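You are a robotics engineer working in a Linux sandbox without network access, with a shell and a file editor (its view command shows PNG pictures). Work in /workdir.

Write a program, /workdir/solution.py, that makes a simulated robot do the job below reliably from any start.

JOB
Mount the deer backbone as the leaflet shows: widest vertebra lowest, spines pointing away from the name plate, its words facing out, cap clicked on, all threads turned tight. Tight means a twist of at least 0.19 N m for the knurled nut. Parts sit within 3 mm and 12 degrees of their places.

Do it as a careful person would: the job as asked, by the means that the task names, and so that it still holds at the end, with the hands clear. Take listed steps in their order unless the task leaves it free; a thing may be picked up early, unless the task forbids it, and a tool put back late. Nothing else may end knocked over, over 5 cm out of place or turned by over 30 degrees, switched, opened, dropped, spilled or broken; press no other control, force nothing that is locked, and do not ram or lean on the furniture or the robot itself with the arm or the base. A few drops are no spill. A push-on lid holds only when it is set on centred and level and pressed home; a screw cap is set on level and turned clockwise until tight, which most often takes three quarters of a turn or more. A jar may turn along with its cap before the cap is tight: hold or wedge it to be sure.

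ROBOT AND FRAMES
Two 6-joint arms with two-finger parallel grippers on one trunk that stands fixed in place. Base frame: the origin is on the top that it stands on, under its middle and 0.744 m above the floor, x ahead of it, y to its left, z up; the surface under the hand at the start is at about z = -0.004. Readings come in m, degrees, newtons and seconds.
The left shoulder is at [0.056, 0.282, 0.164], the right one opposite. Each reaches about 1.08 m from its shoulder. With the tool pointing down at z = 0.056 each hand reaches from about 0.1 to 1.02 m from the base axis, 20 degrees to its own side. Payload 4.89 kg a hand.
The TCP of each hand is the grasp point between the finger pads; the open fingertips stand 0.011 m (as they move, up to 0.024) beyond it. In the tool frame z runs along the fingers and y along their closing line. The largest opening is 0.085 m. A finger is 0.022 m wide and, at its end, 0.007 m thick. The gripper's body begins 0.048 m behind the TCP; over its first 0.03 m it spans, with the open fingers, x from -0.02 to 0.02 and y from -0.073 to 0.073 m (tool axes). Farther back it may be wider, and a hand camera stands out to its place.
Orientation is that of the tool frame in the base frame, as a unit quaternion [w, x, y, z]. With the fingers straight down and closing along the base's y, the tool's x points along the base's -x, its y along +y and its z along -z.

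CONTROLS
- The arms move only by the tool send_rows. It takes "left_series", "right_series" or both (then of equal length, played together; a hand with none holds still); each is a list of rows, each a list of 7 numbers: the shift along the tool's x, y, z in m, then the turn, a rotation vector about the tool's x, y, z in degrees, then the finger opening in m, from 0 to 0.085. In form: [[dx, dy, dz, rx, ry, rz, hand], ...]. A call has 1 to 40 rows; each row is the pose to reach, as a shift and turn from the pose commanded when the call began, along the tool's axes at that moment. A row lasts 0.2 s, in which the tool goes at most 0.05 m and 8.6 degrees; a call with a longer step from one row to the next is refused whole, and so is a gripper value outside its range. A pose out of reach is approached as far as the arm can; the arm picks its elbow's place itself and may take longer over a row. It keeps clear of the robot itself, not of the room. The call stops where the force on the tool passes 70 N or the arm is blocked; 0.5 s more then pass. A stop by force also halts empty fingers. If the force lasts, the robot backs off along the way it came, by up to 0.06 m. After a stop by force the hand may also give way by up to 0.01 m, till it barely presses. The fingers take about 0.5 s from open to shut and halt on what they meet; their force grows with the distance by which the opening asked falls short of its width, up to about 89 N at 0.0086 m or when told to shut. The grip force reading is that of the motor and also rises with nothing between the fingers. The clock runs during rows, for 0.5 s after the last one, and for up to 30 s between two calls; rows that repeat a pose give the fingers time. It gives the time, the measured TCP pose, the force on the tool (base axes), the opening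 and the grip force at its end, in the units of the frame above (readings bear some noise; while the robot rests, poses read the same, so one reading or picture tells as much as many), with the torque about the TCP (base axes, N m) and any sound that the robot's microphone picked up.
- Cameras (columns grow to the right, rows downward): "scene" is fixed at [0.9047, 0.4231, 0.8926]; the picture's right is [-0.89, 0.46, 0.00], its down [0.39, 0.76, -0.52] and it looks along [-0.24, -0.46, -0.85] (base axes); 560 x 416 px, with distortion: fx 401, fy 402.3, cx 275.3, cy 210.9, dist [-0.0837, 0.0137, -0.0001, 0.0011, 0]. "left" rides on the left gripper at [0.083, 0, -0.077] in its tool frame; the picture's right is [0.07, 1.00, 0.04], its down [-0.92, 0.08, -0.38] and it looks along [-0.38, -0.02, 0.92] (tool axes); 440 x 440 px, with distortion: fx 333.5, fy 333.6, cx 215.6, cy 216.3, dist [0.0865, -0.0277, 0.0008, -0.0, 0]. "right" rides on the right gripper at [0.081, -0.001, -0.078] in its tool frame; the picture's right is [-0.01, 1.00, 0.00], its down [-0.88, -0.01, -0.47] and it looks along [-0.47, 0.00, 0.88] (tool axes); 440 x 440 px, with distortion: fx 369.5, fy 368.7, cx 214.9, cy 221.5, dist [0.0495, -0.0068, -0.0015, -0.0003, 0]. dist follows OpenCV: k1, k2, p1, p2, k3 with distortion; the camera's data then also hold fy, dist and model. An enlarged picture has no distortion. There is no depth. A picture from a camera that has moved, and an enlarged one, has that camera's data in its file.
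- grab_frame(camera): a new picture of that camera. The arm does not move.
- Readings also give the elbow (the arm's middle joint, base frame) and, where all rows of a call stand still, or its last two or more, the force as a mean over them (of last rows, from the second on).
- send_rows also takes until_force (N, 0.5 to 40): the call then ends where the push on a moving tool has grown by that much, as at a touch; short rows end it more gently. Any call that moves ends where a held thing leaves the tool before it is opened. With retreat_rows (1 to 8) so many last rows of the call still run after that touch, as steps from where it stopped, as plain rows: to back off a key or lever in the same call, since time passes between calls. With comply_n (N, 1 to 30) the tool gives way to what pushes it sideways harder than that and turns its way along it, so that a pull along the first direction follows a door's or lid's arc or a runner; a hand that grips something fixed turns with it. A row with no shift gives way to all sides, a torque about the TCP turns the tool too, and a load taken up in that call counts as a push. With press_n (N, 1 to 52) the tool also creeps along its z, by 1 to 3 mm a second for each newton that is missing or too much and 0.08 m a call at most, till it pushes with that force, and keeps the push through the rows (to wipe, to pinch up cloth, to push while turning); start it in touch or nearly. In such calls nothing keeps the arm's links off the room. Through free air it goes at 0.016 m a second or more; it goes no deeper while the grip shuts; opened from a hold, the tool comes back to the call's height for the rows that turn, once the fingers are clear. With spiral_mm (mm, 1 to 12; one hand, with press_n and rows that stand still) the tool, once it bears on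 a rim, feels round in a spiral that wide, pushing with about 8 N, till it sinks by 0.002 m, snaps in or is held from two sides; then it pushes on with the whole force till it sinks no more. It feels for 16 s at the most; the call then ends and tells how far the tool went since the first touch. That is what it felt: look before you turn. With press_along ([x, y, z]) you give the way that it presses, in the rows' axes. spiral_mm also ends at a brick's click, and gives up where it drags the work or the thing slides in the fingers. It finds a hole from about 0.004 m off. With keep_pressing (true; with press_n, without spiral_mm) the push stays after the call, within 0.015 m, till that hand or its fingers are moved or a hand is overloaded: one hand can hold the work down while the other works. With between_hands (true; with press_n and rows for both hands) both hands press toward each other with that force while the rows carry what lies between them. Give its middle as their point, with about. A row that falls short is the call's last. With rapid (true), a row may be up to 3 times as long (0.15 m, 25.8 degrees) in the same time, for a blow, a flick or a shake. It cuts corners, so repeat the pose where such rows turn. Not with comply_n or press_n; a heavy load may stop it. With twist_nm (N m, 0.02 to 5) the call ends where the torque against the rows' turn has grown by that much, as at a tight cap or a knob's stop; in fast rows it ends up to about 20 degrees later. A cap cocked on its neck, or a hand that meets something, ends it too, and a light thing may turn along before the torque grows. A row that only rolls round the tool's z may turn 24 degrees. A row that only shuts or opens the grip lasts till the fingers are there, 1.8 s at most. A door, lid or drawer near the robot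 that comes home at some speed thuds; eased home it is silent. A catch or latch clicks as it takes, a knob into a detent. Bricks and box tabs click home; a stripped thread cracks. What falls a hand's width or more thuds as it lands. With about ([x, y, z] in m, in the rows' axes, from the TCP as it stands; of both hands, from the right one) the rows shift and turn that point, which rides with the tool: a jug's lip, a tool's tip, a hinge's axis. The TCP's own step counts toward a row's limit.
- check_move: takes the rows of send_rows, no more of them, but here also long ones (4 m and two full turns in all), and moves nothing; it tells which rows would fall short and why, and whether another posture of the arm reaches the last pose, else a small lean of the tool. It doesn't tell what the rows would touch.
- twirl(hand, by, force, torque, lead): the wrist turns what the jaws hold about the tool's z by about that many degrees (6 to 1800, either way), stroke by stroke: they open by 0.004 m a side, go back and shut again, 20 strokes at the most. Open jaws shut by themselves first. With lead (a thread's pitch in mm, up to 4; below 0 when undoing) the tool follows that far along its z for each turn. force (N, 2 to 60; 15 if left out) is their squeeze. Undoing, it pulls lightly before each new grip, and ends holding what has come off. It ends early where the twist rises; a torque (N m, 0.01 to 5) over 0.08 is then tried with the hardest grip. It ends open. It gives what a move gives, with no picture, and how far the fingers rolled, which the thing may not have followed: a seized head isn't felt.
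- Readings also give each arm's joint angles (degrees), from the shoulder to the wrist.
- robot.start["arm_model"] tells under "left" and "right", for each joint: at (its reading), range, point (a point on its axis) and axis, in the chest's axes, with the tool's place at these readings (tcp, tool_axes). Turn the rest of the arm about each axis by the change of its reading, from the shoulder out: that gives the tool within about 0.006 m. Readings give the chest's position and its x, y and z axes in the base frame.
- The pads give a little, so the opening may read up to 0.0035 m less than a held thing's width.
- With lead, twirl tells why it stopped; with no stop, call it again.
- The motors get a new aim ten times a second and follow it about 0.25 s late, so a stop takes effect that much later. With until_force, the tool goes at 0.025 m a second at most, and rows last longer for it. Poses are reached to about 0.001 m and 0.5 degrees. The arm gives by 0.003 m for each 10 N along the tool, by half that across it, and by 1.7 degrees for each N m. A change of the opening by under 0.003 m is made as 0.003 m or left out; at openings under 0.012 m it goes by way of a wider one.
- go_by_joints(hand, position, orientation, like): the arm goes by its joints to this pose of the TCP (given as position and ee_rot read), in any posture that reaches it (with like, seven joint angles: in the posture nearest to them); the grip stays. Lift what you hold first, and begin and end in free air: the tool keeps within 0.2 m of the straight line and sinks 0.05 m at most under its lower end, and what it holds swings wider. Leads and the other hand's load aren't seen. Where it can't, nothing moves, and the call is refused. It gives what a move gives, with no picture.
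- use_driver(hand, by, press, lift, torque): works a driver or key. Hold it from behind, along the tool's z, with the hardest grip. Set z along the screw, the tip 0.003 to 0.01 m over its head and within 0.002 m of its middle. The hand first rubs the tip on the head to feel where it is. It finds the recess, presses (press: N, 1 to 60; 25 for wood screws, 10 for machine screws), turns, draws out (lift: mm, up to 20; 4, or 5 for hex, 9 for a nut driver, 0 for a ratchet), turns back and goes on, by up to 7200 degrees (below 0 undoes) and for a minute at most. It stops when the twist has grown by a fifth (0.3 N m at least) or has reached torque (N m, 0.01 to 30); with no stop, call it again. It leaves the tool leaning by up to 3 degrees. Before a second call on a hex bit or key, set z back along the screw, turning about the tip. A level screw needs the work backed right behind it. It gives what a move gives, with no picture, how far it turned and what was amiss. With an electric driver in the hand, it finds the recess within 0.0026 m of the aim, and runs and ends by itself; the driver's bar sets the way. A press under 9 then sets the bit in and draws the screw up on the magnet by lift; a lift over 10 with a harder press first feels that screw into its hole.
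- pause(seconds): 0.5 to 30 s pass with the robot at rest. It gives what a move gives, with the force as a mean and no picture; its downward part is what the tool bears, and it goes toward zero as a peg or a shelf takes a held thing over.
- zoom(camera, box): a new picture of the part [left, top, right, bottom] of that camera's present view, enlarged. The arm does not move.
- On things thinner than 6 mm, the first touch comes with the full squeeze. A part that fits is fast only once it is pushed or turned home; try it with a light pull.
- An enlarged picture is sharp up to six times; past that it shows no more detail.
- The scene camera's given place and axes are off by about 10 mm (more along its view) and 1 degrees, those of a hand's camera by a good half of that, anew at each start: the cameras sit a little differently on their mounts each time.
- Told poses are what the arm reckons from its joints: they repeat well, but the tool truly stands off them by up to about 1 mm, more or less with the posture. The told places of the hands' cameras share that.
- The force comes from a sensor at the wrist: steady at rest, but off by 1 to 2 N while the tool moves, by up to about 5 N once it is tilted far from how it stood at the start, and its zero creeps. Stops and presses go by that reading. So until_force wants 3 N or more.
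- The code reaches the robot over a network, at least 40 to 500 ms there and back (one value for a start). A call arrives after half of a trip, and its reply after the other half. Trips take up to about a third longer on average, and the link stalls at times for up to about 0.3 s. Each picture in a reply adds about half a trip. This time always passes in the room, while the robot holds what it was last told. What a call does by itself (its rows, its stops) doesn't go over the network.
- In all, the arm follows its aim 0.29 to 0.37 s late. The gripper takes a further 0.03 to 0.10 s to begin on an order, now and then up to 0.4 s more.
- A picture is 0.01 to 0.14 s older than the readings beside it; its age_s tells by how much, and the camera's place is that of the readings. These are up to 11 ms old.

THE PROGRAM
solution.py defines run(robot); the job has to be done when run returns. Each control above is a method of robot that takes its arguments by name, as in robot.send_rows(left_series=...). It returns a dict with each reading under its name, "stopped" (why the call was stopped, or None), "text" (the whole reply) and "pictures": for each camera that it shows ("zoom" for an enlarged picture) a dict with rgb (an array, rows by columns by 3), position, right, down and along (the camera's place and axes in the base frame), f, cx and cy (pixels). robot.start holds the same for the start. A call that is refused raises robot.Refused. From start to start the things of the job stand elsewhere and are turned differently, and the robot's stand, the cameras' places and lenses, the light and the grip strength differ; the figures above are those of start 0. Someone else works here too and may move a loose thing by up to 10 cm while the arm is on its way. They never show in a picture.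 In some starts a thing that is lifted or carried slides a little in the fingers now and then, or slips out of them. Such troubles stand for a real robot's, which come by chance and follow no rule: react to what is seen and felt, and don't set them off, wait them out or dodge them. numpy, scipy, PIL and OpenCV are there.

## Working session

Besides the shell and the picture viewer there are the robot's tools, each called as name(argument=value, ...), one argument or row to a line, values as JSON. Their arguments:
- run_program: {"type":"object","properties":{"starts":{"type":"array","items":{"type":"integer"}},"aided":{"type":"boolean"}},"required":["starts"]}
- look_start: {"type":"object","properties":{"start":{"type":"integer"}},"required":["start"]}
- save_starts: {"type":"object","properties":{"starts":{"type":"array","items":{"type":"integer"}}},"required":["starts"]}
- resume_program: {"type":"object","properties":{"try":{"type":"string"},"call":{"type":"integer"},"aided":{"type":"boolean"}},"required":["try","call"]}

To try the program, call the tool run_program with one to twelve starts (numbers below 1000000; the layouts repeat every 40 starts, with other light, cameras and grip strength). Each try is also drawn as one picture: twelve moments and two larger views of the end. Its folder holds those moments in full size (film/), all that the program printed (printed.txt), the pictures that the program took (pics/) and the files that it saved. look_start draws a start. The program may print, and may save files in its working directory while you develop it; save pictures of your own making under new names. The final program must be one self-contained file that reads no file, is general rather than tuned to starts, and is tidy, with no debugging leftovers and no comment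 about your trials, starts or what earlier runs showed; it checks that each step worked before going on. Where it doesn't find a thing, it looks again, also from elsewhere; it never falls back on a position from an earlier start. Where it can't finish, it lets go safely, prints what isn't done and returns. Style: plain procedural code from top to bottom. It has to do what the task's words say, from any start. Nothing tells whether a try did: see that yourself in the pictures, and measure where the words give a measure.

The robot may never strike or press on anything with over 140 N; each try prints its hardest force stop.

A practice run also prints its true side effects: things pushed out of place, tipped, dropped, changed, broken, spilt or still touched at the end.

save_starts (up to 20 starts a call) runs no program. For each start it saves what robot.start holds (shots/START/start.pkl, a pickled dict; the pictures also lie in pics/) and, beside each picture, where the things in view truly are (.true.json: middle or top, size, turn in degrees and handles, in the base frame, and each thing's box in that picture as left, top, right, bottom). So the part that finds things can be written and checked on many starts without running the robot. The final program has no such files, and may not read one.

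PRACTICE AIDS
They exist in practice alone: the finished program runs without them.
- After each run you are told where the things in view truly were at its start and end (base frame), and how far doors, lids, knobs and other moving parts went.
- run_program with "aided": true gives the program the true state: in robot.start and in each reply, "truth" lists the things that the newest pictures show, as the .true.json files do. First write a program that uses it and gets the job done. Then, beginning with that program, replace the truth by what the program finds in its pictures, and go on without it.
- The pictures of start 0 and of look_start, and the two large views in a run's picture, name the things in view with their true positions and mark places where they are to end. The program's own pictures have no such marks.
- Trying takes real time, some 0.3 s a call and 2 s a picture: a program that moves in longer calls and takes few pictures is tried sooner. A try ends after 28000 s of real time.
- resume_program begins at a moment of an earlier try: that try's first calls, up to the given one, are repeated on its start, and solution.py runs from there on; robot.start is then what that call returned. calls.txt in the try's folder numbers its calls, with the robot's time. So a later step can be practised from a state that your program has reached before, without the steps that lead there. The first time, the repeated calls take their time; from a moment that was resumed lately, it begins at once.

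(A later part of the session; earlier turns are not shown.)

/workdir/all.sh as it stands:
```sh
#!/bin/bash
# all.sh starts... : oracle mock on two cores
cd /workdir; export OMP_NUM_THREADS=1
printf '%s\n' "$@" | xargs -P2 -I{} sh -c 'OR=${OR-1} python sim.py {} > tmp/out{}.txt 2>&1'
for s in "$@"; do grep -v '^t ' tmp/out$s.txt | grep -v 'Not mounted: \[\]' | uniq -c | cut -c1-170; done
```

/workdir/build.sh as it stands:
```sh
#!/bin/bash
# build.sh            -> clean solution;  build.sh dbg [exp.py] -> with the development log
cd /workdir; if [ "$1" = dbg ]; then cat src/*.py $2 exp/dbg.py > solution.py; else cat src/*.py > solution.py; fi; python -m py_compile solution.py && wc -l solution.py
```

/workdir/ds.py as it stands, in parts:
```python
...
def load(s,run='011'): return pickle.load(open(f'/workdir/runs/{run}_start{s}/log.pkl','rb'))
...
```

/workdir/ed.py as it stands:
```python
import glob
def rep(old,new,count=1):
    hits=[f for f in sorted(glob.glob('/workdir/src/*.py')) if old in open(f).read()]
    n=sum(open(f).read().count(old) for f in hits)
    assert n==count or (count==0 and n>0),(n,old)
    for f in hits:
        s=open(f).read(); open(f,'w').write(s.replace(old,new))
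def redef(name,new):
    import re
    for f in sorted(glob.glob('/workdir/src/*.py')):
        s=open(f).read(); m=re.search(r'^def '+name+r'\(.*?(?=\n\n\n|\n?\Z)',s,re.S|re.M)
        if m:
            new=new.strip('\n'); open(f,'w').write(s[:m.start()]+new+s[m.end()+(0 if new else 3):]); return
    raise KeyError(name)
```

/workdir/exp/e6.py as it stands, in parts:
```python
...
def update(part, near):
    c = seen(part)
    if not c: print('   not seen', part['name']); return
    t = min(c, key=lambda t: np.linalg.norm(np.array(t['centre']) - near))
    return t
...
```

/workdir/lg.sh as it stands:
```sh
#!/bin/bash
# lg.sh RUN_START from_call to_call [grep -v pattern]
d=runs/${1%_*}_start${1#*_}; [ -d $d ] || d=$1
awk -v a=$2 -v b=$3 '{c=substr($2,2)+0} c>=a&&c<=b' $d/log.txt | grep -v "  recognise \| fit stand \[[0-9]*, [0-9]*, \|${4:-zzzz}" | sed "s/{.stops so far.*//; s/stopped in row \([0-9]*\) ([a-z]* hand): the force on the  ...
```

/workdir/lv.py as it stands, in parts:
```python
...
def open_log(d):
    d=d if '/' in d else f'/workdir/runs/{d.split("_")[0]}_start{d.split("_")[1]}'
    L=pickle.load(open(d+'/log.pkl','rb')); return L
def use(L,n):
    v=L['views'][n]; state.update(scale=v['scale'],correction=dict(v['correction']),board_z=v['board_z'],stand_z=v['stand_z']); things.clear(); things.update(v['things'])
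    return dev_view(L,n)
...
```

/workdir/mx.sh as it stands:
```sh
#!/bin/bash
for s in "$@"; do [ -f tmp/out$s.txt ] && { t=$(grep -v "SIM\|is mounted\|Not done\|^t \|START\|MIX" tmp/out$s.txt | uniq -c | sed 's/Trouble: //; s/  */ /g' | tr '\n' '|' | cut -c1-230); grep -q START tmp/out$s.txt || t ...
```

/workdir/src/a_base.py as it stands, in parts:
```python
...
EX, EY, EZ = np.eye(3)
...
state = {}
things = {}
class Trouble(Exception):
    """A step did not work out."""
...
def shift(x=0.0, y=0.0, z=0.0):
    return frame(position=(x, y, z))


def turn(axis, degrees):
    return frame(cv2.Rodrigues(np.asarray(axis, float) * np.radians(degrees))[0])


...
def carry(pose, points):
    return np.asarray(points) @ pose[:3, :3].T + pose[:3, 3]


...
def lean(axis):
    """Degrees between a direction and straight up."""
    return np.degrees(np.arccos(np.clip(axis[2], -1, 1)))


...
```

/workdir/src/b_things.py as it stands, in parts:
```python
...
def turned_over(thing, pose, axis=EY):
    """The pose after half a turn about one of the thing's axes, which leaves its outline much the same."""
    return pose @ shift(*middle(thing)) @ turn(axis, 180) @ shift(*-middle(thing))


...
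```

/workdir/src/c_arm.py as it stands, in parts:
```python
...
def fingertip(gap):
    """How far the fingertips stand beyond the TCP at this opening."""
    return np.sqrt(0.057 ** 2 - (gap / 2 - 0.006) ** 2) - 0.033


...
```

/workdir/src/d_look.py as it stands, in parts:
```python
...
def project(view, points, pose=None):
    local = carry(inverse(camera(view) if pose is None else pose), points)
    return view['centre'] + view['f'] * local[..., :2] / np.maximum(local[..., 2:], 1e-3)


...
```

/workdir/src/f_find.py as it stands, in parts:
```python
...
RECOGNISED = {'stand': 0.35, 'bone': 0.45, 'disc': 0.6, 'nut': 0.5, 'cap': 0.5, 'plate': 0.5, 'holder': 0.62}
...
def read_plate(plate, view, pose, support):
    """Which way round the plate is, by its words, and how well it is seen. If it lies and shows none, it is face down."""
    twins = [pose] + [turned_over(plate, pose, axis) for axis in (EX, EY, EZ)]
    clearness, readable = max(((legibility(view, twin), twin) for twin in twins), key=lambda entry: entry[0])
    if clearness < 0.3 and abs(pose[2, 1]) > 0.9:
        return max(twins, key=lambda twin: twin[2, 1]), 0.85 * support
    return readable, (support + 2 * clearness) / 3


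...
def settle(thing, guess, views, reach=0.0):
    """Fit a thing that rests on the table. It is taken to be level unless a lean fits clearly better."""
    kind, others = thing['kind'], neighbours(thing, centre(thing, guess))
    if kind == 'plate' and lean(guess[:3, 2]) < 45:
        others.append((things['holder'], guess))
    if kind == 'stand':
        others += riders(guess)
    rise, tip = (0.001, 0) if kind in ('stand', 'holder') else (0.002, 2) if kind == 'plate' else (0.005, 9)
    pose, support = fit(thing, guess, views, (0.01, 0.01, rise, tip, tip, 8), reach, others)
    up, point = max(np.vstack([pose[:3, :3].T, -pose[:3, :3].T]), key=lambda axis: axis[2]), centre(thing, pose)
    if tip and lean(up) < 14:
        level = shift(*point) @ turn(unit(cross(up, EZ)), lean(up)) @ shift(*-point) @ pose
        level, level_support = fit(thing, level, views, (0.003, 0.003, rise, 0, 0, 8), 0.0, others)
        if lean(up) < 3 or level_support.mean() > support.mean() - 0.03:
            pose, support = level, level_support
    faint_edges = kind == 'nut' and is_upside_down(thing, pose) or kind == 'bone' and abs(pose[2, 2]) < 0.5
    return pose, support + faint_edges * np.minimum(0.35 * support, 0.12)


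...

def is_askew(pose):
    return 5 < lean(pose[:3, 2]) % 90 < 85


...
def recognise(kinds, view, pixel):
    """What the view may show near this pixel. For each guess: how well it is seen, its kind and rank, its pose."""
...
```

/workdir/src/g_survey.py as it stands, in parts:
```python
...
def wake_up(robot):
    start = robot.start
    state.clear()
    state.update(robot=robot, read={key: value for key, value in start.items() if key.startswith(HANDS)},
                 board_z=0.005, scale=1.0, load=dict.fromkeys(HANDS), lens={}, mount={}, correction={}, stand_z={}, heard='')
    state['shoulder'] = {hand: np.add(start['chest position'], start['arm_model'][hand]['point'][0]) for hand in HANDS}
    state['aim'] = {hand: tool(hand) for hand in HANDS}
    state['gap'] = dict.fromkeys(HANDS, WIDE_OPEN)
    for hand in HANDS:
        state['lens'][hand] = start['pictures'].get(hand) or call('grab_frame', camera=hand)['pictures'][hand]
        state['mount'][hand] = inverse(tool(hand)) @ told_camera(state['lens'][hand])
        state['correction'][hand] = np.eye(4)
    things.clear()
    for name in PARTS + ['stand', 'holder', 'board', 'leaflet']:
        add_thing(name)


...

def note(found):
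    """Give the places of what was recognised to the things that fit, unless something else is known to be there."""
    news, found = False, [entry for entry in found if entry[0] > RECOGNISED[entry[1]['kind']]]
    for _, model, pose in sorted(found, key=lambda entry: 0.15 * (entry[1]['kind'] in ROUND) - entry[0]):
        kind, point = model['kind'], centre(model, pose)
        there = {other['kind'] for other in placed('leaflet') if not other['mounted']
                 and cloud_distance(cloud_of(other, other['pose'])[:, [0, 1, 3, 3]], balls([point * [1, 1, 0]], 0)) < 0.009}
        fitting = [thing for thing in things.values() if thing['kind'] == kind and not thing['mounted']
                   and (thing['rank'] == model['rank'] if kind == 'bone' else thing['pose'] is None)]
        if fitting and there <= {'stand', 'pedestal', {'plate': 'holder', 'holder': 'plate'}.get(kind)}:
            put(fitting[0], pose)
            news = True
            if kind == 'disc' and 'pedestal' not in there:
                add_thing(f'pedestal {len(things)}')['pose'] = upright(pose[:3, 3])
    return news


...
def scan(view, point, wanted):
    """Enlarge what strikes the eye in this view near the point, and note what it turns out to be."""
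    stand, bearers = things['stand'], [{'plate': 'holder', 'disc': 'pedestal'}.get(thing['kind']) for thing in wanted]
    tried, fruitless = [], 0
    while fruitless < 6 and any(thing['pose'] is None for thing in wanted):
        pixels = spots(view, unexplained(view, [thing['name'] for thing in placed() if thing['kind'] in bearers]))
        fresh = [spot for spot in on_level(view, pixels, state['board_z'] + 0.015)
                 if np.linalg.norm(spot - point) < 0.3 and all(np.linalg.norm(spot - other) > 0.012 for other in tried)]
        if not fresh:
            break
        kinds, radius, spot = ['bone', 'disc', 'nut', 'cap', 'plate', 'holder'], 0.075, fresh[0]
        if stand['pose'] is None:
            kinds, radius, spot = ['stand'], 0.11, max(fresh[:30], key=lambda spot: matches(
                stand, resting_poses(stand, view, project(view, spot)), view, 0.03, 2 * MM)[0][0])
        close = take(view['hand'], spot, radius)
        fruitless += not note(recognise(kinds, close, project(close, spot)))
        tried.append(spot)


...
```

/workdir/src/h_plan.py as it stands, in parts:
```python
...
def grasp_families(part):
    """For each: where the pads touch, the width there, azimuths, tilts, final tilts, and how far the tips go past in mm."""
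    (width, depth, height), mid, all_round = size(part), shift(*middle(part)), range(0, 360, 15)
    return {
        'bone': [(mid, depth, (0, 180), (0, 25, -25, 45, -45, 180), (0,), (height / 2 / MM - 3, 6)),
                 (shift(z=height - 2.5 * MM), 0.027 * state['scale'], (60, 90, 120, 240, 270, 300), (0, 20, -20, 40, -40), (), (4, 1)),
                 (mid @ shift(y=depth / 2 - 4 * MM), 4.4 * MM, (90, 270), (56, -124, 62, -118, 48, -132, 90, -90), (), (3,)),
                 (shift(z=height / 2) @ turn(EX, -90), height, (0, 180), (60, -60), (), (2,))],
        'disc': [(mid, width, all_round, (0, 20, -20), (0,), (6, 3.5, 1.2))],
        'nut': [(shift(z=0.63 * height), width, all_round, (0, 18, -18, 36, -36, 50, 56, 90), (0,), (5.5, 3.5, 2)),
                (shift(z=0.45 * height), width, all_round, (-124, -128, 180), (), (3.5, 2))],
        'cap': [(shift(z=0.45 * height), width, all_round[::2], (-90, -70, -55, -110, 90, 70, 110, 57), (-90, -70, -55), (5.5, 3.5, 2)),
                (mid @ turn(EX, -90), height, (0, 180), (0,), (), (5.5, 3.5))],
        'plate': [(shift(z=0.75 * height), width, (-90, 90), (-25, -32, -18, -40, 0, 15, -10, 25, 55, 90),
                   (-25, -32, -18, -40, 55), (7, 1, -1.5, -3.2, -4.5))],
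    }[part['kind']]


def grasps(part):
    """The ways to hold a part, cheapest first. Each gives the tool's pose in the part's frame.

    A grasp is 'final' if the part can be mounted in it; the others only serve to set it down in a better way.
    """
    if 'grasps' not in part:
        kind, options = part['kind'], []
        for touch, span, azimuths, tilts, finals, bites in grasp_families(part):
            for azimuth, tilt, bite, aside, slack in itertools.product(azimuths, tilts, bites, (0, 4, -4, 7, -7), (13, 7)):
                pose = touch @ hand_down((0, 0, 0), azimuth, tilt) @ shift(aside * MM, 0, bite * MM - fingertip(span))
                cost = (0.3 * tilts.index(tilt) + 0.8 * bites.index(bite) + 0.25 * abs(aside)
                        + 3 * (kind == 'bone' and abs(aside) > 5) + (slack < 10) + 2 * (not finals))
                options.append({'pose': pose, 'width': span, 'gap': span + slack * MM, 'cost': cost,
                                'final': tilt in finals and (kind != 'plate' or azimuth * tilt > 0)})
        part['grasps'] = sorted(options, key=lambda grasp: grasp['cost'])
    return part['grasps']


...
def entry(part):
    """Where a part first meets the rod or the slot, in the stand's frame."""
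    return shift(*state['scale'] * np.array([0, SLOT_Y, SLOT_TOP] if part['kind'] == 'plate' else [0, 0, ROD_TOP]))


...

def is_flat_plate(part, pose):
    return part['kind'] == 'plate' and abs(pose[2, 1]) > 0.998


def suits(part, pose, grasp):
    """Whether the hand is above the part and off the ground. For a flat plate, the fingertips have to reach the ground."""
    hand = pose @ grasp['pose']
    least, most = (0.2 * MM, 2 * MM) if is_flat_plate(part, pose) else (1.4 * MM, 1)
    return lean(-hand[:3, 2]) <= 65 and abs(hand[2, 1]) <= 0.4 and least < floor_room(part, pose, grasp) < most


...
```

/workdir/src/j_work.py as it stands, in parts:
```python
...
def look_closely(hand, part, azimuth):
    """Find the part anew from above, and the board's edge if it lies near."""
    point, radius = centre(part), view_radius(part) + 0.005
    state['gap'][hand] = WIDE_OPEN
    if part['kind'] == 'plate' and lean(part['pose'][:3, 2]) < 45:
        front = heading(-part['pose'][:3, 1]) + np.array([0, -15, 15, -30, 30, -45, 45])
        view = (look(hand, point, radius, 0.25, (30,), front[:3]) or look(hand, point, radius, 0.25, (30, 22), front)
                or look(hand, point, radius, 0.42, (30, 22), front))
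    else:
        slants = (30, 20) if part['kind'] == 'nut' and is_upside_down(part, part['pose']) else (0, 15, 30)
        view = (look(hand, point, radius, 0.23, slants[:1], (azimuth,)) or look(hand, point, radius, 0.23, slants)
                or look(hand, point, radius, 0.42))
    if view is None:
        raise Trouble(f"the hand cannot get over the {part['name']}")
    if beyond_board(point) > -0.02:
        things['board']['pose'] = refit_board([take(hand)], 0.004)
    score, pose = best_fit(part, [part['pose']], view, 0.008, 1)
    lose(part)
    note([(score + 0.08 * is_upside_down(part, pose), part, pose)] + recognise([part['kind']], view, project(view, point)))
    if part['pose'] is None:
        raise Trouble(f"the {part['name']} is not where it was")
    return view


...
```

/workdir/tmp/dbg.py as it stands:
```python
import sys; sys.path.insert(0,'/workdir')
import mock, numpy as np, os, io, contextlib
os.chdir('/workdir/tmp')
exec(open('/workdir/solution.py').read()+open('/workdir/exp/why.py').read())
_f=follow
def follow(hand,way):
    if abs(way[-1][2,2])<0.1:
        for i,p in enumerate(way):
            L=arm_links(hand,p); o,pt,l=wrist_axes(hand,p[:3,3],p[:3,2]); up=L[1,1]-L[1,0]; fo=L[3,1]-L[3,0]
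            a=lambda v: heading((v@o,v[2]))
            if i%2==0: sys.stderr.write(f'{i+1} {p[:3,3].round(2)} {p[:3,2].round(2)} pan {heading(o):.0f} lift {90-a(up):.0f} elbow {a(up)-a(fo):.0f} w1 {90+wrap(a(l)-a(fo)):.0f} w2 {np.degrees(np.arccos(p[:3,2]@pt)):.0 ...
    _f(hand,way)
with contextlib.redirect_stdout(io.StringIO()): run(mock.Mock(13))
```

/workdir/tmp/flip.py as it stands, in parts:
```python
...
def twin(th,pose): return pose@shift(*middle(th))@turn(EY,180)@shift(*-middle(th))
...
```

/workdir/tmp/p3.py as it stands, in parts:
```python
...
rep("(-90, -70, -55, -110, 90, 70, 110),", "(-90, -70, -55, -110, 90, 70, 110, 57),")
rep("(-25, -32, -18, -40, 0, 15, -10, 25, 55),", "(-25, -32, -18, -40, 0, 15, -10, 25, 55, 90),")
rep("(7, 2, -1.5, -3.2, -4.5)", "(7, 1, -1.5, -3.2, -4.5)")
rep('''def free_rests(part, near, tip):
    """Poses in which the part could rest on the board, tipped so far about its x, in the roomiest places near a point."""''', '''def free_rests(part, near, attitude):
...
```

```bash
cd /workdir && ./lg.sh 022_6 92 205 "scan\|moving_plan\|recognise\| \. \|measure_hold\|look_closely\|try_mounting\|fit stand" | grep -v " make_plan name\|fit name plate \[[0-9]*\] " | cut -c1-150 | uniq -f2 | tail -48; grep -B3 -m1 "fell short" runs/022_start6/log.txt | sed 's/  */ /g' | cut -c1-220
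```

```text
 171.7 c103 = make_plan {cost=9.0459 hand=left grasp={g} spin=0}
 171.7 c103 leaflet_refuge {cost=9.0459 hand=left grasp={g} spin=0}
 171.7 c103 = leaflet_refuge None
 171.7 c103 = make_plan {cost=10.2212 hand=left grasp={g} rest=<162.1 102.7 9.7 y-90.0 l0.0>}
 186.6 c106 = make_plan {cost=7.8615 hand=left grasp={g} spin=0}
 186.6 c106 pick_up left name plate {g} view57
 194.7 c109 fit name plate [57, 58] <163.5 102.1 11.9 y90.2 l90.0> -> <162.5 102.1 12.0 y90.3 l93.4> [0.71 0.66]
 194.7 c109 fit name plate [57, 58] <162.5 102.1 11.0 y90.3 l90.0> -> <162.6 102.2 11.0 y90.2 l90.0> [0.67 0.53]
 194.7 c109 TROUBLE there is no room for the fingers round the name plate
 197.1 c111 = make_plan {cost=14.3400 hand=left grasp={g} rest=<178.0 102.8 13.2 y90.3 l93.4>}
 206.0 c114 = make_plan {cost=9.5439 hand=left grasp={g} spin=0}
 206.0 c114 pick_up left name plate {g} view59
 214.4 c117 fit name plate [59, 60] <163.1 102.0 11.8 y90.2 l90.0> -> <162.3 102.2 12.0 y90.3 l94.1> [0.69 0.66]
 214.4 c117 fit name plate [59, 60] <162.3 102.2 10.8 y90.3 l90.0> -> <162.4 102.1 10.3 y90.2 l90.0> [0.67 0.5 ]
 214.4 c117 TROUBLE there is no room for the fingers round the name plate
 216.9 c119 = make_plan {cost=17.4389 hand=left grasp={g} rest=<178.0 102.8 13.6 y90.3 l94.1>}
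 225.5 c122 = make_plan {cost=10.9074 hand=left grasp={g} spin=0}
 225.5 c122 pick_up left name plate {g} view61
 233.5 c125 fit name plate [61, 62] <163.4 102.1 11.8 y90.2 l90.0> -> <162.4 102.2 11.9 y90.3 l93.5> [0.71 0.66]
 233.5 c125 fit name plate [61, 62] <162.4 102.2 10.9 y90.3 l90.0> -> <162.6 102.2 10.4 y90.2 l90.0> [0.66 0.51]
 233.5 c125 TROUBLE there is no room for the fingers round the name plate
 236.0 c127 = make_plan {cost=15.3557 hand=right grasp={g} rest=<148.4 110.6 13.3 y-119.7 l93.5>}
 236.0 c127 calibrate right
 269.8 c151 = calibrate None
 277.5 c154 = make_plan {cost=9.8842 hand=left grasp={g} rest=<162.1 102.7 9.7 y0.0 l0.0>}
 286.3 c157 = make_plan {cost=9.8849 hand=left grasp={g} rest=<162.1 102.7 9.7 y0.0 l0.0>}
 286.3 c157 pick_up left name plate {g} view79
 290.1 c159 fit name plate [79, 80] <163.4 101.9 11.8 y90.2 l90.0> -> <162.4 102.2 10.9 y90.2 l90.7> [0.68 0.55]
 290.1 c159 fit name plate [79, 80] <162.4 102.2 10.7 y90.2 l90.0> -> <162.8 102.1 10.7 y90.2 l90.0> [0.68 0.72]
 304.8 c168 = pick_up <-13.2 0.1 32.2 y89.9 l125.5>
 304.8 c168 set_down left name plate {g} <-13.2 0.1 32.2 y89.9 l125.5> <162.1 102.7 9.7 y0.0 l0.0>
 320.4 c175 = set_down None
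 320.4 c175 = make_plan {cost=0.0212 hand=right grasp={g} spin=0}
 328.1 c178 = make_plan {cost=0.0215 hand=right grasp={g} spin=0}
 328.1 c178 pick_up right name plate {g} view83
 330.4 c180 fit name plate [83, 84] <163.5 101.6 8.5 y-0.0 l0.0> -> <163.5 102.5 8.3 y-0.2 l0.4> [0.66 0.76]
 330.4 c180 fit name plate [83, 84] <163.4 102.4 8.3 y-0.2 l0.0> -> <163.4 102.4 8.2 y0.0 l0.0> [0.85 0.75]
 338.8 c186 = pick_up <9.3 0.0 33.6 y-90.2 l155.2>
 338.8 c186 insert right name plate {g} <9.3 0.0 33.6 y-90.2 l155.2> 0
 338.8 c186 line_up right name plate <9.3 0.0 33.6 y-90.2 l155.2> 0
 342.0 c188 measure_stand right [0.358, -0.1016, 0.039] 0.0500 [[name plate <353.8 -103.4 59.5 y-73.3 l0.1>]]
 342.0 c190 = measure_stand None
 342.0 c190 = line_up [<353.5 -102.4 75.8 y-162.8 l155.1> <9.9 -0.2 35.9 y-90.0 l155.1>]
 342.0 c190 thread right name plate {g} <9.9 -0.2 35.9 y-90.0 l155.1> <353.5 -102.4 75.8 y-162.8 l155.1> 0.0010
 355.4 c201 = thread True
 356.5 c202 = insert None
 356.5 c202 is_seated right name plate
 356.5 c203 = is_seated True
 164.2 c97 . l 29 {'until_force': 3} <138.8 102.4 40.5 y-0.7 l116.2> g54.1/59.2 G 22.4 F [-2.6, 0.9, 2.2] Q -0.15 stopped in row 14 (left hand): the force on the tool changed by as muc 
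 165.4 c98 . l 1 <138.7 102.4 40.4 y-0.7 l116.2> g72.1/71.9 G 0.1 F [-2.8, 1.2, 1.5] Q -0.17 
 166.7 c99 . l 3 <138.9 102.2 77.7 y-0.8 l116.4> g72.1/71.9 G 0.1 F [-2.9, 1.2, 0.7] Q -0.2 {'left hand out of reach, approached as far as the arm can': "row 3 (row 3: the arm would meet the robot's body; short by 0.022 
 166.7 c99 TROUBLE the arm fell short of its goal
```

```bash
cd /workdir && PYTHONPATH=. python - <<'E'
from ed import *
rep("""def is_flat_plate(part, pose):
    return part['kind'] == 'plate' and abs(pose[2, 1]) > 0.998


""","")
rep("""def is_askew(pose):""","""def is_flat_plate(thing, pose):
    return thing['kind'] == 'plate' and abs(pose[2, 1]) > 0.995


def is_askew(pose):""")
rep("if lean(up) < 3 or level_support","if lean(up) < 3 or is_flat_plate(thing, pose) or level_support")
rep("""    twins = [pose] + [turned_over(plate, pose, axis) for axis in (EX, EY, EZ)]
""","""    twins = [twin for twin in [pose] + [turned_over(plate, pose, axis) for axis in (EX, EY, EZ)] if twin[2, 2] > -0.7]
""")
rep("""(-25, -32, -18, -40, 0, 15, -10, 25, 55, 90),
                   (-25, -32, -18, -40, 55), (7, 1, -1.5, -3.2, -4.5))],""","""(-25, -32, -18, -40, 0, 15, -10, 25, 55),
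                   (-25, -32, -18, -40, 55), (7, 1)),
                  (shift(z=0.4 * height), width, (-90, 90), (55, 90), (55,), (-7, 1))],""")
rep("""        fruitless += not note(recognise(kinds, close, project(close, spot)))
""","""        misses = sum(np.linalg.norm(spot - miss) < 0.05 for miss in state['misses'])
        fruitless += not note(recognise(kinds, close, project(close, spot)), min(0.04 * misses, 0.12))
""")
rep("""def note(found):""","""def note(found, doubt=0.0):""")
rep("if entry[0] > RECOGNISED[entry[1]['kind']]]","if entry[0] > RECOGNISED[entry[1]['kind']] + doubt]")
rep("""stand_z={}, heard='')""","""stand_z={},
                 heard='', misses=[])""")
rep("""    if part['pose'] is None:
        raise Trouble(f"the {part['name']} is not where it was")
    return view""","""    if part['pose'] is None:
        state['misses'].append(point)
        raise Trouble(f"the {part['name']} is not where it was")
    return view""")
rep('''    """Enlarge what strikes the eye in this view near the point, and note what it turns out to be."""''',
'''    """Enlarge what strikes the eye in this view near the point, and note what it turns out to be.

    Where a closer look has not borne out an earlier find, it takes a clearer match.
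    """''')
E
python - <<'E'
# grasp count with both families, for the plate in its holder: which ones of the second family suit?
exec(open('/workdir/lv.py').read().split("if __name__")[0])
L=open_log('022_6'); use(L,47); state.update(L['fixed']); p=things['name plate']
for name,pose in (('holder',p['pose']),('face up',shift(0.4,0,state['board_z']+0.0015)@turn(EX,-90)),('face down',shift(0.4,0,state['board_z']+0.0015)@turn(EX,90))):
    G=[g for g in grasps(p) if suits(p,pose,g)]
    print(name,len(G),[(round(g['cost'],1),g['final'],round(lean(-g['pose'][:3,2])),(carry(g['pose'],[0,0,fingertip(g['width'])])*1000).round()[1:].tolist()) for g in G[:8]])
E
```

```text
holder 392 [(0.0, True, 25, [3.0, 17.0]), (0.0, False, 25, [-3.0, 17.0]), (0.0, False, 55, [6.0, 17.0]), (0.0, True, 55, [-6.0, 17.0]), (0.3, True, 32, [4.0, 18.0]), (0.3, False, 32, [-4.0, 18.0]), (0.6, True, 18, [2.0, 17.0]), (0.6, False, 18, [-2.0, 17.0])]
face up 12 [(0.0, True, 55, [-6.0, 17.0]), (1.0, True, 55, [-6.0, 17.0]), (1.1, False, 90, [1.0, 13.0]), (2.1, False, 90, [1.0, 13.0]), (2.1, False, 90, [1.0, 17.0]), (2.1, False, 90, [1.0, 9.0]), (2.9, False, 90, [1.0, 20.0]), (2.9, False, 90, [1.0, 6.0])]
face down 12 [(0.0, False, 55, [6.0, 17.0]), (1.0, False, 55, [6.0, 17.0]), (1.1, False, 90, [-1.0, 13.0]), (2.1, False, 90, [-1.0, 13.0]), (2.1, False, 90, [-1.0, 17.0]), (2.1, False, 90, [-1.0, 9.0]), (2.9, False, 90, [-1.0, 20.0]), (2.9, False, 90, [-1.0, 6.0])]
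```

```bash
cd /workdir && PYTHONPATH=. python - <<'E'
from ed import *
rep("""        for touch, span, azimuths, tilts, finals, bites in grasp_families(part):""","""        for number, (touch, span, azimuths, tilts, finals, bites) in enumerate(grasp_families(part)):""")
rep("(slack < 10) + 2 * (not finals))","(slack < 10) + 2 * (number > 0) + 4 * (bite < 0))")
E
export OMP_NUM_THREADS=1
(EXP=/workdir/exp/e22.py OR=1 timeout 400 python sim.py 4 > tmp/o4.txt 2>&1 &) ; EXP=/workdir/exp/e22.py OR=1 timeout 400 python sim.py 6 > tmp/o10.txt 2>&1; sleep 5; cut -c1-150 tmp/o4.txt tmp/o10.txt | grep plate | uniq -c; timeout 500 ./all.sh 0 1 2 3 4 5 6 7 8 9 10 11 12 13 14 15 16 18 19 | grep -v "SIM"
```

```text
      1   SIM released plate from 0.061 up [0. 1. 0.]
      1   SIM released plate from 0.0 up [0. 1. 0.]
      1   SIM released plate from -0.0 up [0. 1. 0.]
      1   SIM released plate from -0.0 up [-0.  1.  0.]
      1   SIM released plate from -0.0 up [ 0.  1. -0.]
      1   SIM released plate from 0.0 up [-0.  1.  0.]
      1   SIM released plate from -0.0 up [ 0.  1. -0.]
      1   SIM released plate from -0.0 up [-0.  1.  0.]
      1   SIM released plate from -0.0 up [ 0.  1. -0.]
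      1   SIM released plate from 0.0 up [-0.  1. -0.]
      1 name plate recovered in None
      1   SIM released plate from 0.0611 up [-0.  1.  0.]
      1   SIM released plate from 0.0 up [0. 1. 0.]
      6   SIM released plate from 0.0 up [-0.  1.  0.]
      2   SIM released plate from -0.0 up [-0.  1.  0.]
      1 name plate recovered in None
```

```bash
cd /workdir && PYTHONPATH=. python - <<'E'
from ed import *
rep("(shift(z=0.4 * height), width, (-90, 90), (55, 90), (55,), (-7, 1))]","(shift(z=0.52 * height), width, (-90, 90), (55, -32, 90), (55,), (-7, 1))]")
E
export OMP_NUM_THREADS=1; pkill -f sim.py; 
(EXP=/workdir/exp/e22.py OR=1 timeout 200 python sim.py 4 > tmp/o4.txt 2>&1 &) ; EXP=/workdir/exp/e22.py OR=1 timeout 200 python sim.py 6 > tmp/o10.txt 2>&1; sleep 5; cut -c1-150 tmp/o4.txt tmp/o10.txt | grep plate | uniq -c; ls -la --time-style=full-iso tmp/out{0..19}.txt 2>/dev/null | awk '{print $7,$9}' | cut -c1-8,19- | tr '\n' ' '; ./mx.sh 0 1 2 3 4 5 6 7 8 9 10 11 12 13 14 15 16 18 19
```

```text
      1   SIM released plate from 0.061 up [0. 1. 0.]
      1   SIM released plate from 0.014 up [-0. -1. -0.]
      1 name plate recovered in 2
      1   SIM released plate from 0.0611 up [-0.  1.  0.]
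      1   SIM released plate from 0.0 up [-0.  1. -0.]
      1   SIM released plate from 0.0144 up [ 0. -1.  0.]
      1   SIM released plate from 0.0 up [0. 0. 1.]
      1 name plate recovered in 6
03:55:35 tmp/out0.txt 03:55:51 tmp/out1.txt 04:01:09 tmp/out10.txt 04:01:45 tmp/out11.txt 04:02:14 tmp/out12.txt 04:02:36 tmp/out13.txt 04:03:03 tmp/out14.txt 04:02:36 tmp/out15.txt 04:03:03 tmp/out16.txt 18:48:08 tmp/out18.txt 21:47:15 tmp/out19.txt 03:56:15 tmp/out2.txt 03:56:55 tmp/out3.txt 03:56:54 tmp/out4.txt 03:57:46 tmp/out5.txt 03:58:14 tmp/out6.txt 04:00:46 tmp/out7.txt 03:59:10 tmp/out8.txt 03:59:59 tmp/out9.txt 15  UNFINISHED
16  UNFINISHED
18 on 14  1 Trying again: the stand could not be measured| 1 Not mounted: []|
19 on 14  1 Not mounted: []|
```

```bash
cd /workdir && pkill -f sim.py; pkill xargs; ./build.sh dbg && cp -r src old/src9 && pgrep -fa python | head
```

```text
2222 solution.py
```

run_program(
  starts=[20,21,22,23,24],
)

```text
start 20: the program ran to its end; ended at 1029 s after 598 calls; force stops 0; side effects: none; picture: runs/023_start20/film.png
truly, at the start (base frame, m): slate specimen stand middle [0.441, -0.188, 0.122], turned -96.0 degrees; loin vertebra middle [0.469, -0.53, 0.015], turned -34.0 degrees; cork disc middle [0.622, -0.02, 0.012], turned 97.0 degrees; loin vertebra middle [0.608, -0.477, 0.015], turned -90.0 degrees; cork disc middle [0.63, 0.039, 0.012], turned 89.0 degrees; loin vertebra middle [0.407, -0.348, 0.014], turned -69.0 degrees; cork disc middle [0.639, 0.098, 0.012], turned -107.0 degrees; loin vertebra middle [0.543, -0.603, 0.014], turned 64.0 degrees; cork disc middle [0.556, -0.011, 0.012], turned 87.0 degrees; loin vertebra middle [0.352, -0.526, 0.014], turned -56.0 degrees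; cork disc middle [0.566, 0.043, 0.012], turned -117.0 degrees; loin vertebra middle [0.667, -0.138, 0.005], turned 14.0 degrees; name plate middle [0.621, -0.126, 0.016], turned -107.0 degrees; knurled nut middle [0.601, -0.2, 0.008], turned -54.0 degrees; acorn cap middle [0.658, 0.193, 0.0], turned 23.0 degrees; backbone project board middle [0.49, -0.219, 0.001], turned 82.0 degrees
truly, at the end (base frame, m): slate specimen stand middle [0.443, -0.187, 0.122], turned -105.0 degrees; loin vertebra middle [0.456, -0.191, 0.045], turned -106.0 degrees; cork disc middle [0.443, -0.187, 0.095], turned 68.0 degrees; loin vertebra middle [0.456, -0.191, 0.079], turned -106.0 degrees; cork disc middle [0.443, -0.187, 0.158], turned 59.0 degrees; loin vertebra middle [0.457, -0.191, 0.111], turned -105.0 degrees; cork disc middle [0.442, -0.187, 0.188], turned -154.0 degrees; loin vertebra middle [0.457, -0.192, 0.143], turned -106.0 degrees; cork disc middle [0.442, -0.187, 0.062], turned 63.0 degrees; loin vertebra middle [0.458, -0.192, 0.173], turned -106.0 degrees; cork disc middle [0.442, -0.187, 0.127], turned -149.0 degrees; loin vertebra middle [0.458, -0.192, 0.203], turned -106.0 degrees; name plate middle [0.404, -0.176, 0.038], turned -106.0 degrees; knurled nut middle [0.443, -0.187, 0.221], turned -83.0 degrees; acorn cap middle [0.443, -0.187, 0.243], turned 116.0 degrees
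The backbone is mounted.
t 1028.8 calls 598 views 195 cpu 188

start 21: the program ran to its end; ended at 1235 s after 650 calls; force stops 0; side effects: none; picture: runs/023_start21/film.png
truly, at the start (base frame, m): slate specimen stand middle [0.423, 0.048, 0.128], turned -97.0 degrees; loin vertebra middle [0.37, -0.244, 0.02], turned 119.0 degrees; cork disc middle [0.631, 0.114, 0.017], turned 95.0 degrees; loin vertebra middle [0.618, -0.21, 0.02], turned 9.0 degrees; cork disc middle [0.634, 0.173, 0.017], turned 101.0 degrees; loin vertebra middle [0.467, -0.218, 0.019], turned -85.0 degrees; cork disc middle [0.639, 0.238, 0.017], turned -103.0 degrees; loin vertebra middle [0.513, -0.429, 0.019], turned -80.0 degrees; cork disc middle [0.559, 0.12, 0.017], turned 87.0 degrees; loin vertebra middle [0.604, -0.372, 0.018], turned -2.0 degrees; cork disc middle [0.567, 0.178, 0.017], turned 62.0 degrees; loin vertebra middle [0.369, -0.385, 0.018], turned -27.0 degrees; name plate middle [0.608, 0.041, 0.021], turned -107.0 degrees; knurled nut middle [0.474, -0.123, 0.013], turned 51.0 degrees; acorn cap middle [0.499, 0.263, 0.013], turned 132.0 degrees; backbone project board middle [0.508, -0.094, 0.006], turned 86.0 degrees
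truly, at the end (base frame, m): slate specimen stand middle [0.424, 0.048, 0.128], turned -97.0 degrees; loin vertebra middle [0.438, 0.045, 0.051], turned -99.0 degrees; cork disc middle [0.424, 0.047, 0.134], turned 78.0 degrees; loin vertebra middle [0.438, 0.046, 0.085], turned -95.0 degrees; cork disc middle [0.424, 0.047, 0.165], turned 87.0 degrees; loin vertebra middle [0.438, 0.047, 0.118], turned -90.0 degrees; cork disc middle [0.424, 0.048, 0.196], turned -141.0 degrees; loin vertebra middle [0.439, 0.045, 0.15], turned -98.0 degrees; cork disc middle [0.424, 0.047, 0.068], turned 72.0 degrees; loin vertebra middle [0.44, 0.046, 0.181], turned -95.0 degrees; cork disc middle [0.424, 0.047, 0.102], turned 64.0 degrees; loin vertebra middle [0.44, 0.046, 0.211], turned -98.0 degrees; name plate middle [0.383, 0.052, 0.043], turned -96.0 degrees; knurled nut middle [0.424, 0.048, 0.229], turned -119.0 degrees; acorn cap middle [0.424, 0.048, 0.251], turned 150.0 degrees; backbone leaflet middle [0.162, -0.063, 0.13], turned 91.0 degrees
Trouble: the vertebra 3 is not where it was
Trouble: the name plate is not where it was
Trouble: no hand can take the name plate where it lies
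Trouble: the name plate is not where it was
The backbone is mounted.
t 1234.8 calls 650 views 217 cpu 387

start 22: the program ran to its end; ended at 363 s after 180 calls; force stops 0; side effects: none; picture: runs/023_start22/film.png
truly, at the start (base frame, m): slate specimen stand middle [0.414, -0.214, 0.134], turned -72.0 degrees; loin vertebra middle [0.485, -0.443, 0.021], turned 16.0 degrees; cork disc middle [0.609, 0.118, 0.017], turned 128.0 degrees; loin vertebra middle [0.666, -0.11, 0.021], turned -14.0 degrees; cork disc middle [0.605, 0.181, 0.017], turned 126.0 degrees; loin vertebra middle [0.53, -0.357, 0.02], turned -170.0 degrees; cork disc middle [0.594, 0.244, 0.017], turned -69.0 degrees; loin vertebra middle [0.672, -0.522, 0.02], turned -95.0 degrees; cork disc middle [0.537, 0.109, 0.017], turned 96.0 degrees; loin vertebra middle [0.557, -0.107, 0.019], turned -12.0 degrees; cork disc middle [0.531, 0.172, 0.017], turned 80.0 degrees; loin vertebra middle [0.682, 0.004, 0.011], turned -19.0 degrees; name plate middle [0.591, 0.021, 0.022], turned -100.0 degrees; knurled nut middle [0.431, 0.087, 0.013], turned -153.0 degrees; acorn cap middle [0.497, 0.295, 0.014], turned -168.0 degrees; backbone project board middle [0.523, -0.12, 0.006], turned 96.0 degrees
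truly, at the end (base frame, m): slate specimen stand middle [0.414, -0.214, 0.134], turned -72.0 degrees; loin vertebra middle [0.485, -0.443, 0.021], turned 16.0 degrees; cork disc middle [0.609, 0.118, 0.017], turned 128.0 degrees; loin vertebra middle [0.666, -0.11, 0.021], turned -14.0 degrees; cork disc middle [0.605, 0.181, 0.017], turned 126.0 degrees; loin vertebra middle [0.53, -0.357, 0.02], turned -170.0 degrees; cork disc middle [0.594, 0.244, 0.017], turned -69.0 degrees; loin vertebra middle [0.672, -0.522, 0.02], turned -95.0 degrees; cork disc middle [0.537, 0.109, 0.017], turned 96.0 degrees; loin vertebra middle [0.557, -0.107, 0.019], turned -12.0 degrees; cork disc middle [0.531, 0.172, 0.017], turned 80.0 degrees; loin vertebra middle [0.682, 0.004, 0.011], turned -19.0 degrees; name plate middle [0.591, 0.021, 0.022], turned -100.0 degrees; knurled nut middle [0.431, 0.087, 0.013], turned -153.0 degrees; acorn cap middle [0.497, 0.295, 0.014], turned -168.0 degrees
Trouble: not found: vertebra 6
Not done: the vertebra 1 is not mounted; the cork disc 1 is not mounted; the vertebra 2 is not mounted; the cork disc 2 is not mounted; the vertebra 3 is not mounted; the cork disc 3 is not mounted; the vertebra 4 is not mounted; the cork disc 4 is not mounted; the vertebra 5 is not mounted; the cork disc 5 is not mounted; the vertebra 6 is not mounted; the nut is not mounted; the cap is not mounted; the name plate is not mounted; the nut is not tight; the cap has not clicked; the leaflet was not seen back in its place
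t 363.1 calls 180 views 145 cpu 230

start 23: the program ran to its end; ended at 1177 s after 618 calls; force stops 0; side effects: none; picture: runs/023_start23/film.png
truly, at the start (base frame, m): slate specimen stand middle [0.684, -0.123, 0.124], turned -77.0 degrees; loin vertebra middle [0.458, -0.255, 0.015], turned 45.0 degrees; cork disc middle [0.639, 0.236, 0.011], turned 73.0 degrees; loin vertebra middle [0.587, -0.375, 0.014], turned -139.0 degrees; cork disc middle [0.629, 0.301, 0.011], turned -111.0 degrees; loin vertebra middle [0.501, -0.123, 0.014], turned -32.0 degrees; cork disc middle [0.628, 0.362, 0.011], turned -98.0 degrees; loin vertebra middle [0.738, -0.294, 0.014], turned -64.0 degrees; cork disc middle [0.57, 0.227, 0.011], turned -84.0 degrees; loin vertebra middle [0.594, -0.238, 0.013], turned 39.0 degrees; cork disc middle [0.564, 0.296, 0.011], turned -92.0 degrees; loin vertebra middle [0.726, -0.407, 0.006], turned -156.0 degrees; name plate middle [0.645, 0.14, 0.017], turned -85.0 degrees; knurled nut middle [0.456, 0.195, 0.007], turned -21.0 degrees; acorn cap middle [0.506, 0.293, 0.008], turned -56.0 degrees; backbone project board middle [0.55, 0.01, 0.0], turned 95.0 degrees
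truly, at the end (base frame, m): slate specimen stand middle [0.684, -0.124, 0.124], turned -78.0 degrees; loin vertebra middle [0.698, -0.12, 0.046], turned -78.0 degrees; cork disc middle [0.684, -0.123, 0.063], turned 112.0 degrees; loin vertebra middle [0.699, -0.121, 0.08], turned -77.0 degrees; cork disc middle [0.685, -0.124, 0.13], turned -67.0 degrees; loin vertebra middle [0.699, -0.12, 0.114], turned -77.0 degrees; cork disc middle [0.684, -0.123, 0.193], turned -57.0 degrees; loin vertebra middle [0.7, -0.121, 0.146], turned -78.0 degrees; cork disc middle [0.684, -0.124, 0.097], turned -26.0 degrees; loin vertebra middle [0.7, -0.12, 0.177], turned -77.0 degrees; cork disc middle [0.684, -0.124, 0.162], turned -49.0 degrees; loin vertebra middle [0.7, -0.121, 0.208], turned -78.0 degrees; name plate middle [0.644, -0.133, 0.038], turned -77.0 degrees; knurled nut middle [0.684, -0.124, 0.227], turned -127.0 degrees; acorn cap middle [0.684, -0.124, 0.249], turned 143.0 degrees
Trouble: the vertebra 6 did not come along
Trouble: there is no free way for the arm
The backbone is mounted.
t 1176.7 calls 618 views 208 cpu 179

start 24: the program ran to its end; ended at 1136 s after 605 calls; force stops 0; side effects: none; picture: runs/023_start24/film.png
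truly, at the start (base frame, m): slate specimen stand middle [0.394, 0.197, 0.12], turned -80.0 degrees; loin vertebra middle [0.502, -0.328, 0.013], turned 129.0 degrees; cork disc middle [0.537, 0.275, 0.009], turned 94.0 degrees; loin vertebra middle [0.639, -0.066, 0.013], turned 63.0 degrees; cork disc middle [0.522, 0.334, 0.009], turned 105.0 degrees; loin vertebra middle [0.631, -0.212, 0.012], turned -128.0 degrees; cork disc middle [0.502, 0.396, 0.009], turned 92.0 degrees; loin vertebra middle [0.508, -0.047, 0.012], turned 0.0 degrees; cork disc middle [0.469, 0.264, 0.009], turned 121.0 degrees; loin vertebra middle [0.461, -0.188, 0.011], turned -63.0 degrees; cork disc middle [0.457, 0.318, 0.009], turned 103.0 degrees; loin vertebra middle [0.641, 0.033, 0.007], turned 131.0 degrees; name plate middle [0.531, 0.189, 0.014], turned -68.0 degrees; knurled nut middle [0.543, 0.369, 0.006], turned 137.0 degrees; acorn cap middle [0.386, 0.363, 0.006], turned 170.0 degrees; backbone project board middle [0.487, 0.046, -0.001], turned 104.0 degrees
truly, at the end (base frame, m): slate specimen stand middle [0.393, 0.197, 0.12], turned -107.0 degrees; loin vertebra middle [0.406, 0.193, 0.043], turned -110.0 degrees; cork disc middle [0.393, 0.198, 0.125], turned 49.0 degrees; loin vertebra middle [0.406, 0.194, 0.077], turned -106.0 degrees; cork disc middle [0.393, 0.198, 0.156], turned 46.0 degrees; loin vertebra middle [0.407, 0.194, 0.109], turned -105.0 degrees; cork disc middle [0.393, 0.198, 0.186], turned 36.0 degrees; loin vertebra middle [0.407, 0.193, 0.141], turned -108.0 degrees; cork disc middle [0.393, 0.197, 0.06], turned 80.0 degrees; loin vertebra middle [0.408, 0.193, 0.171], turned -107.0 degrees; cork disc middle [0.393, 0.197, 0.093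], turned 54.0 degrees; loin vertebra middle [0.408, 0.193, 0.201], turned -107.0 degrees; name plate middle [0.354, 0.21, 0.036], turned -107.0 degrees; knurled nut middle [0.393, 0.197, 0.219], turned -109.0 degrees; acorn cap middle [0.393, 0.197, 0.241], turned 153.0 degrees
Trouble: stopped in row 7 (right hand): the held thing left the tool; the commanded pose is now the measured one
The backbone is mounted.
t 1135.4 calls 605 views 207 cpu 162
```

```bash
cd /workdir && cat > tmp/near.py <<'E'
import pickle,sys,numpy as np
d=sys.argv[1]; L=pickle.load(open(f'/workdir/runs/{d.split("_")[0]}_start{d.split("_")[1]}/log.pkl','rb'))
p=np.r_[[float(x) for x in sys.argv[2:5]],1]; out=[]
for v in L['views']:
    q=np.linalg.inv(v['told'])@p; px=q[:2]/q[2]*v['f']+v['centre']
    if (abs(px-220)<210).all() and q[2]>0: out.append(f"{v['n']}:{v['tag'].split('/')[-1][:6]}({px[0]:.0f},{px[1]:.0f})")
print(' '.join(out))
E
python tmp/near.py 023_22 0.682 0.004 0.011; grep "= recognise" runs/023_start22/log.txt | grep "<6[789][0-9].[0-9] -\?[0-9]\{1,2\}\.[0-9] " | sed 's/  */ /g' | cut -c1-260 | head -8
```

```text
0:overvi(399,190) 1:overvi(16,181) 2:search(180,77) 4:calibr(93,320) 7:calibr(417,185) 19:search(76,189) 20:scan(45,179) 21:scan(166,331) 29:scan(86,375) 32:scan(289,174) 33:scan(251,279) 34:scan(329,248) 35:search(184,335) 36:scan(40,159) 37:scan(152,317) 40:scan(48,334) 41:scan(294,264) 42:scan(320,213) 43:scan(285,166) 53:search(220,252) 54:scan(305,323) 55:scan(113,345) 56:scan(221,265) 57:scan(335,166) 58:scan(250,166) 59:scan(179,176) 61:search(79,267) 62:scan(287,318) 64:scan(219,240) 66:scan(326,208) 67:scan(266,164) 68:search(286,334) 69:scan(331,323) 73:scan(305,94) 74:scan(231,166) 75:search(46,189) 76:scan(158,322) 78:scan(164,258) 80:scan(169,176) 81:scan(59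,169) 89:search(250,321) 90:scan(229,302) 91:scan(260,185) 92:scan(197,164) 93:scan(332,180) 96:search(392,189) 97:scan(421,213) 98:scan(292,378) 99:scan(270,186) 100:scan(285,112) 103:search(187,315) 104:scan(165,280) 105:scan(46,159) 106:scan(300,233) 107:scan(248,177) 110:search(204,38) 113:scan(231,115) 114:scan(280,113) 115:scan(184,117) 116:scan(236,112) 131:search(260,423)
 54.9 c47 = recognise [[0.1721 bone3 <610.4 -0.6 30.9 y-71.3 l88.9>] [0.2292 disc3 <684.7 -13.7 14.9 y91.7 l26.8>] [0.3736 nut3 <680.0 -12.8 10.1 y118.4 l29.1>] [0.1750 cap3 <697.0 -16.3 1.8 y-147.8 l57.9>] ..] cpu 1.6
 54.9 c49 = recognise [[0.2055 bone3 <685.4 -9.7 28.6 y62.0 l87.2>] [0.1634 bone0 <685.2 -8.2 33.5 y86.6 l97.8>] [0.2001 bone1 <684.9 -8.2 32.1 y81.7 l94.1>] [0.2083 bone2 <683.9 -7.6 33.6 y75.9 l92.2>] ..] cpu 2.5
 84.7 c57 = recognise [[0.1361 bone3 <639.6 -6.4 30.1 y95.9 l94.3>] [0.1886 disc3 <667.5 -16.9 15.6 y118.0 l20.0>] [0.2775 nut3 <680.8 -9.6 7.3 y88.9 l30.0>] [0.1638 cap3 <669.6 -12.0 25.2 y0.4 l73.9>] ..] cpu 2.8
 84.7 c58 = recognise [[0.2427 bone3 <680.4 3.4 30.7 y-174.2 l88.1>] [0.1928 bone0 <680.5 -1.8 30.1 y-177.1 l86.6>] [0.1617 bone1 <676.9 6.1 31.1 y-158.7 l91.7>] [0.1523 bone2 <682.2 4.1 32.4 y-171.7 l93.1>] ..] cpu 3.0
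 84.7 c59 = recognise [[0.2099 bone3 <689.9 -9.1 29.3 y92.6 l86.8>] [0.1686 bone0 <688.4 -0.8 28.1 y102.5 l85.9>] [0.1619 bone1 <689.0 -11.3 29.6 y83.2 l86.1>] [0.1222 bone2 <688.3 -12.6 29.0 y85.5 l84.1>] ..] cpu 3.5
 140.1 c76 = recognise [[0.1640 bone5 <667.4 7.0 24.2 y172.2 l95.4>] [0.2338 disc5 <691.8 -13.3 6.4 y119.2 l17.7>] [0.3590 nut5 <687.8 -11.3 7.8 y92.8 l52.8>] [0.1424 cap5 <666.3 -17.3 18.1 y-178.1 l90.0>] ..] cpu 2.5
 140.1 c77 = recognise [[0.2458 bone5 <670.5 -30.2 21.8 y6.6 l92.0>] [0.1405 bone0 <674.9 -33.9 22.9 y23.8 l97.0>] [0.1352 bone1 <675.2 -32.5 18.8 y-4.9 l82.6>] [0.1381 bone2 <670.5 -31.2 27.1 y23.6 l101.7>] ..] cpu 3.8
 140.1 c78 = recognise [[0.1750 bone5 <638.5 -22.5 29.9 y-1.0 l88.8>] [0.2203 disc5 <682.5 19.9 11.8 y-3.0 l0.0>] [0.1799 nut5 <684.9 18.6 19.1 y90.8 l68.3>] [0.2002 cap5 <684.9 32.8 8.5 y8.8 l90.0>] ..] cpu 1.8
```

```bash
cd /workdir && python lv.py 023_22 33 42 56 64 80 106 p
```

```text
(no output)
```

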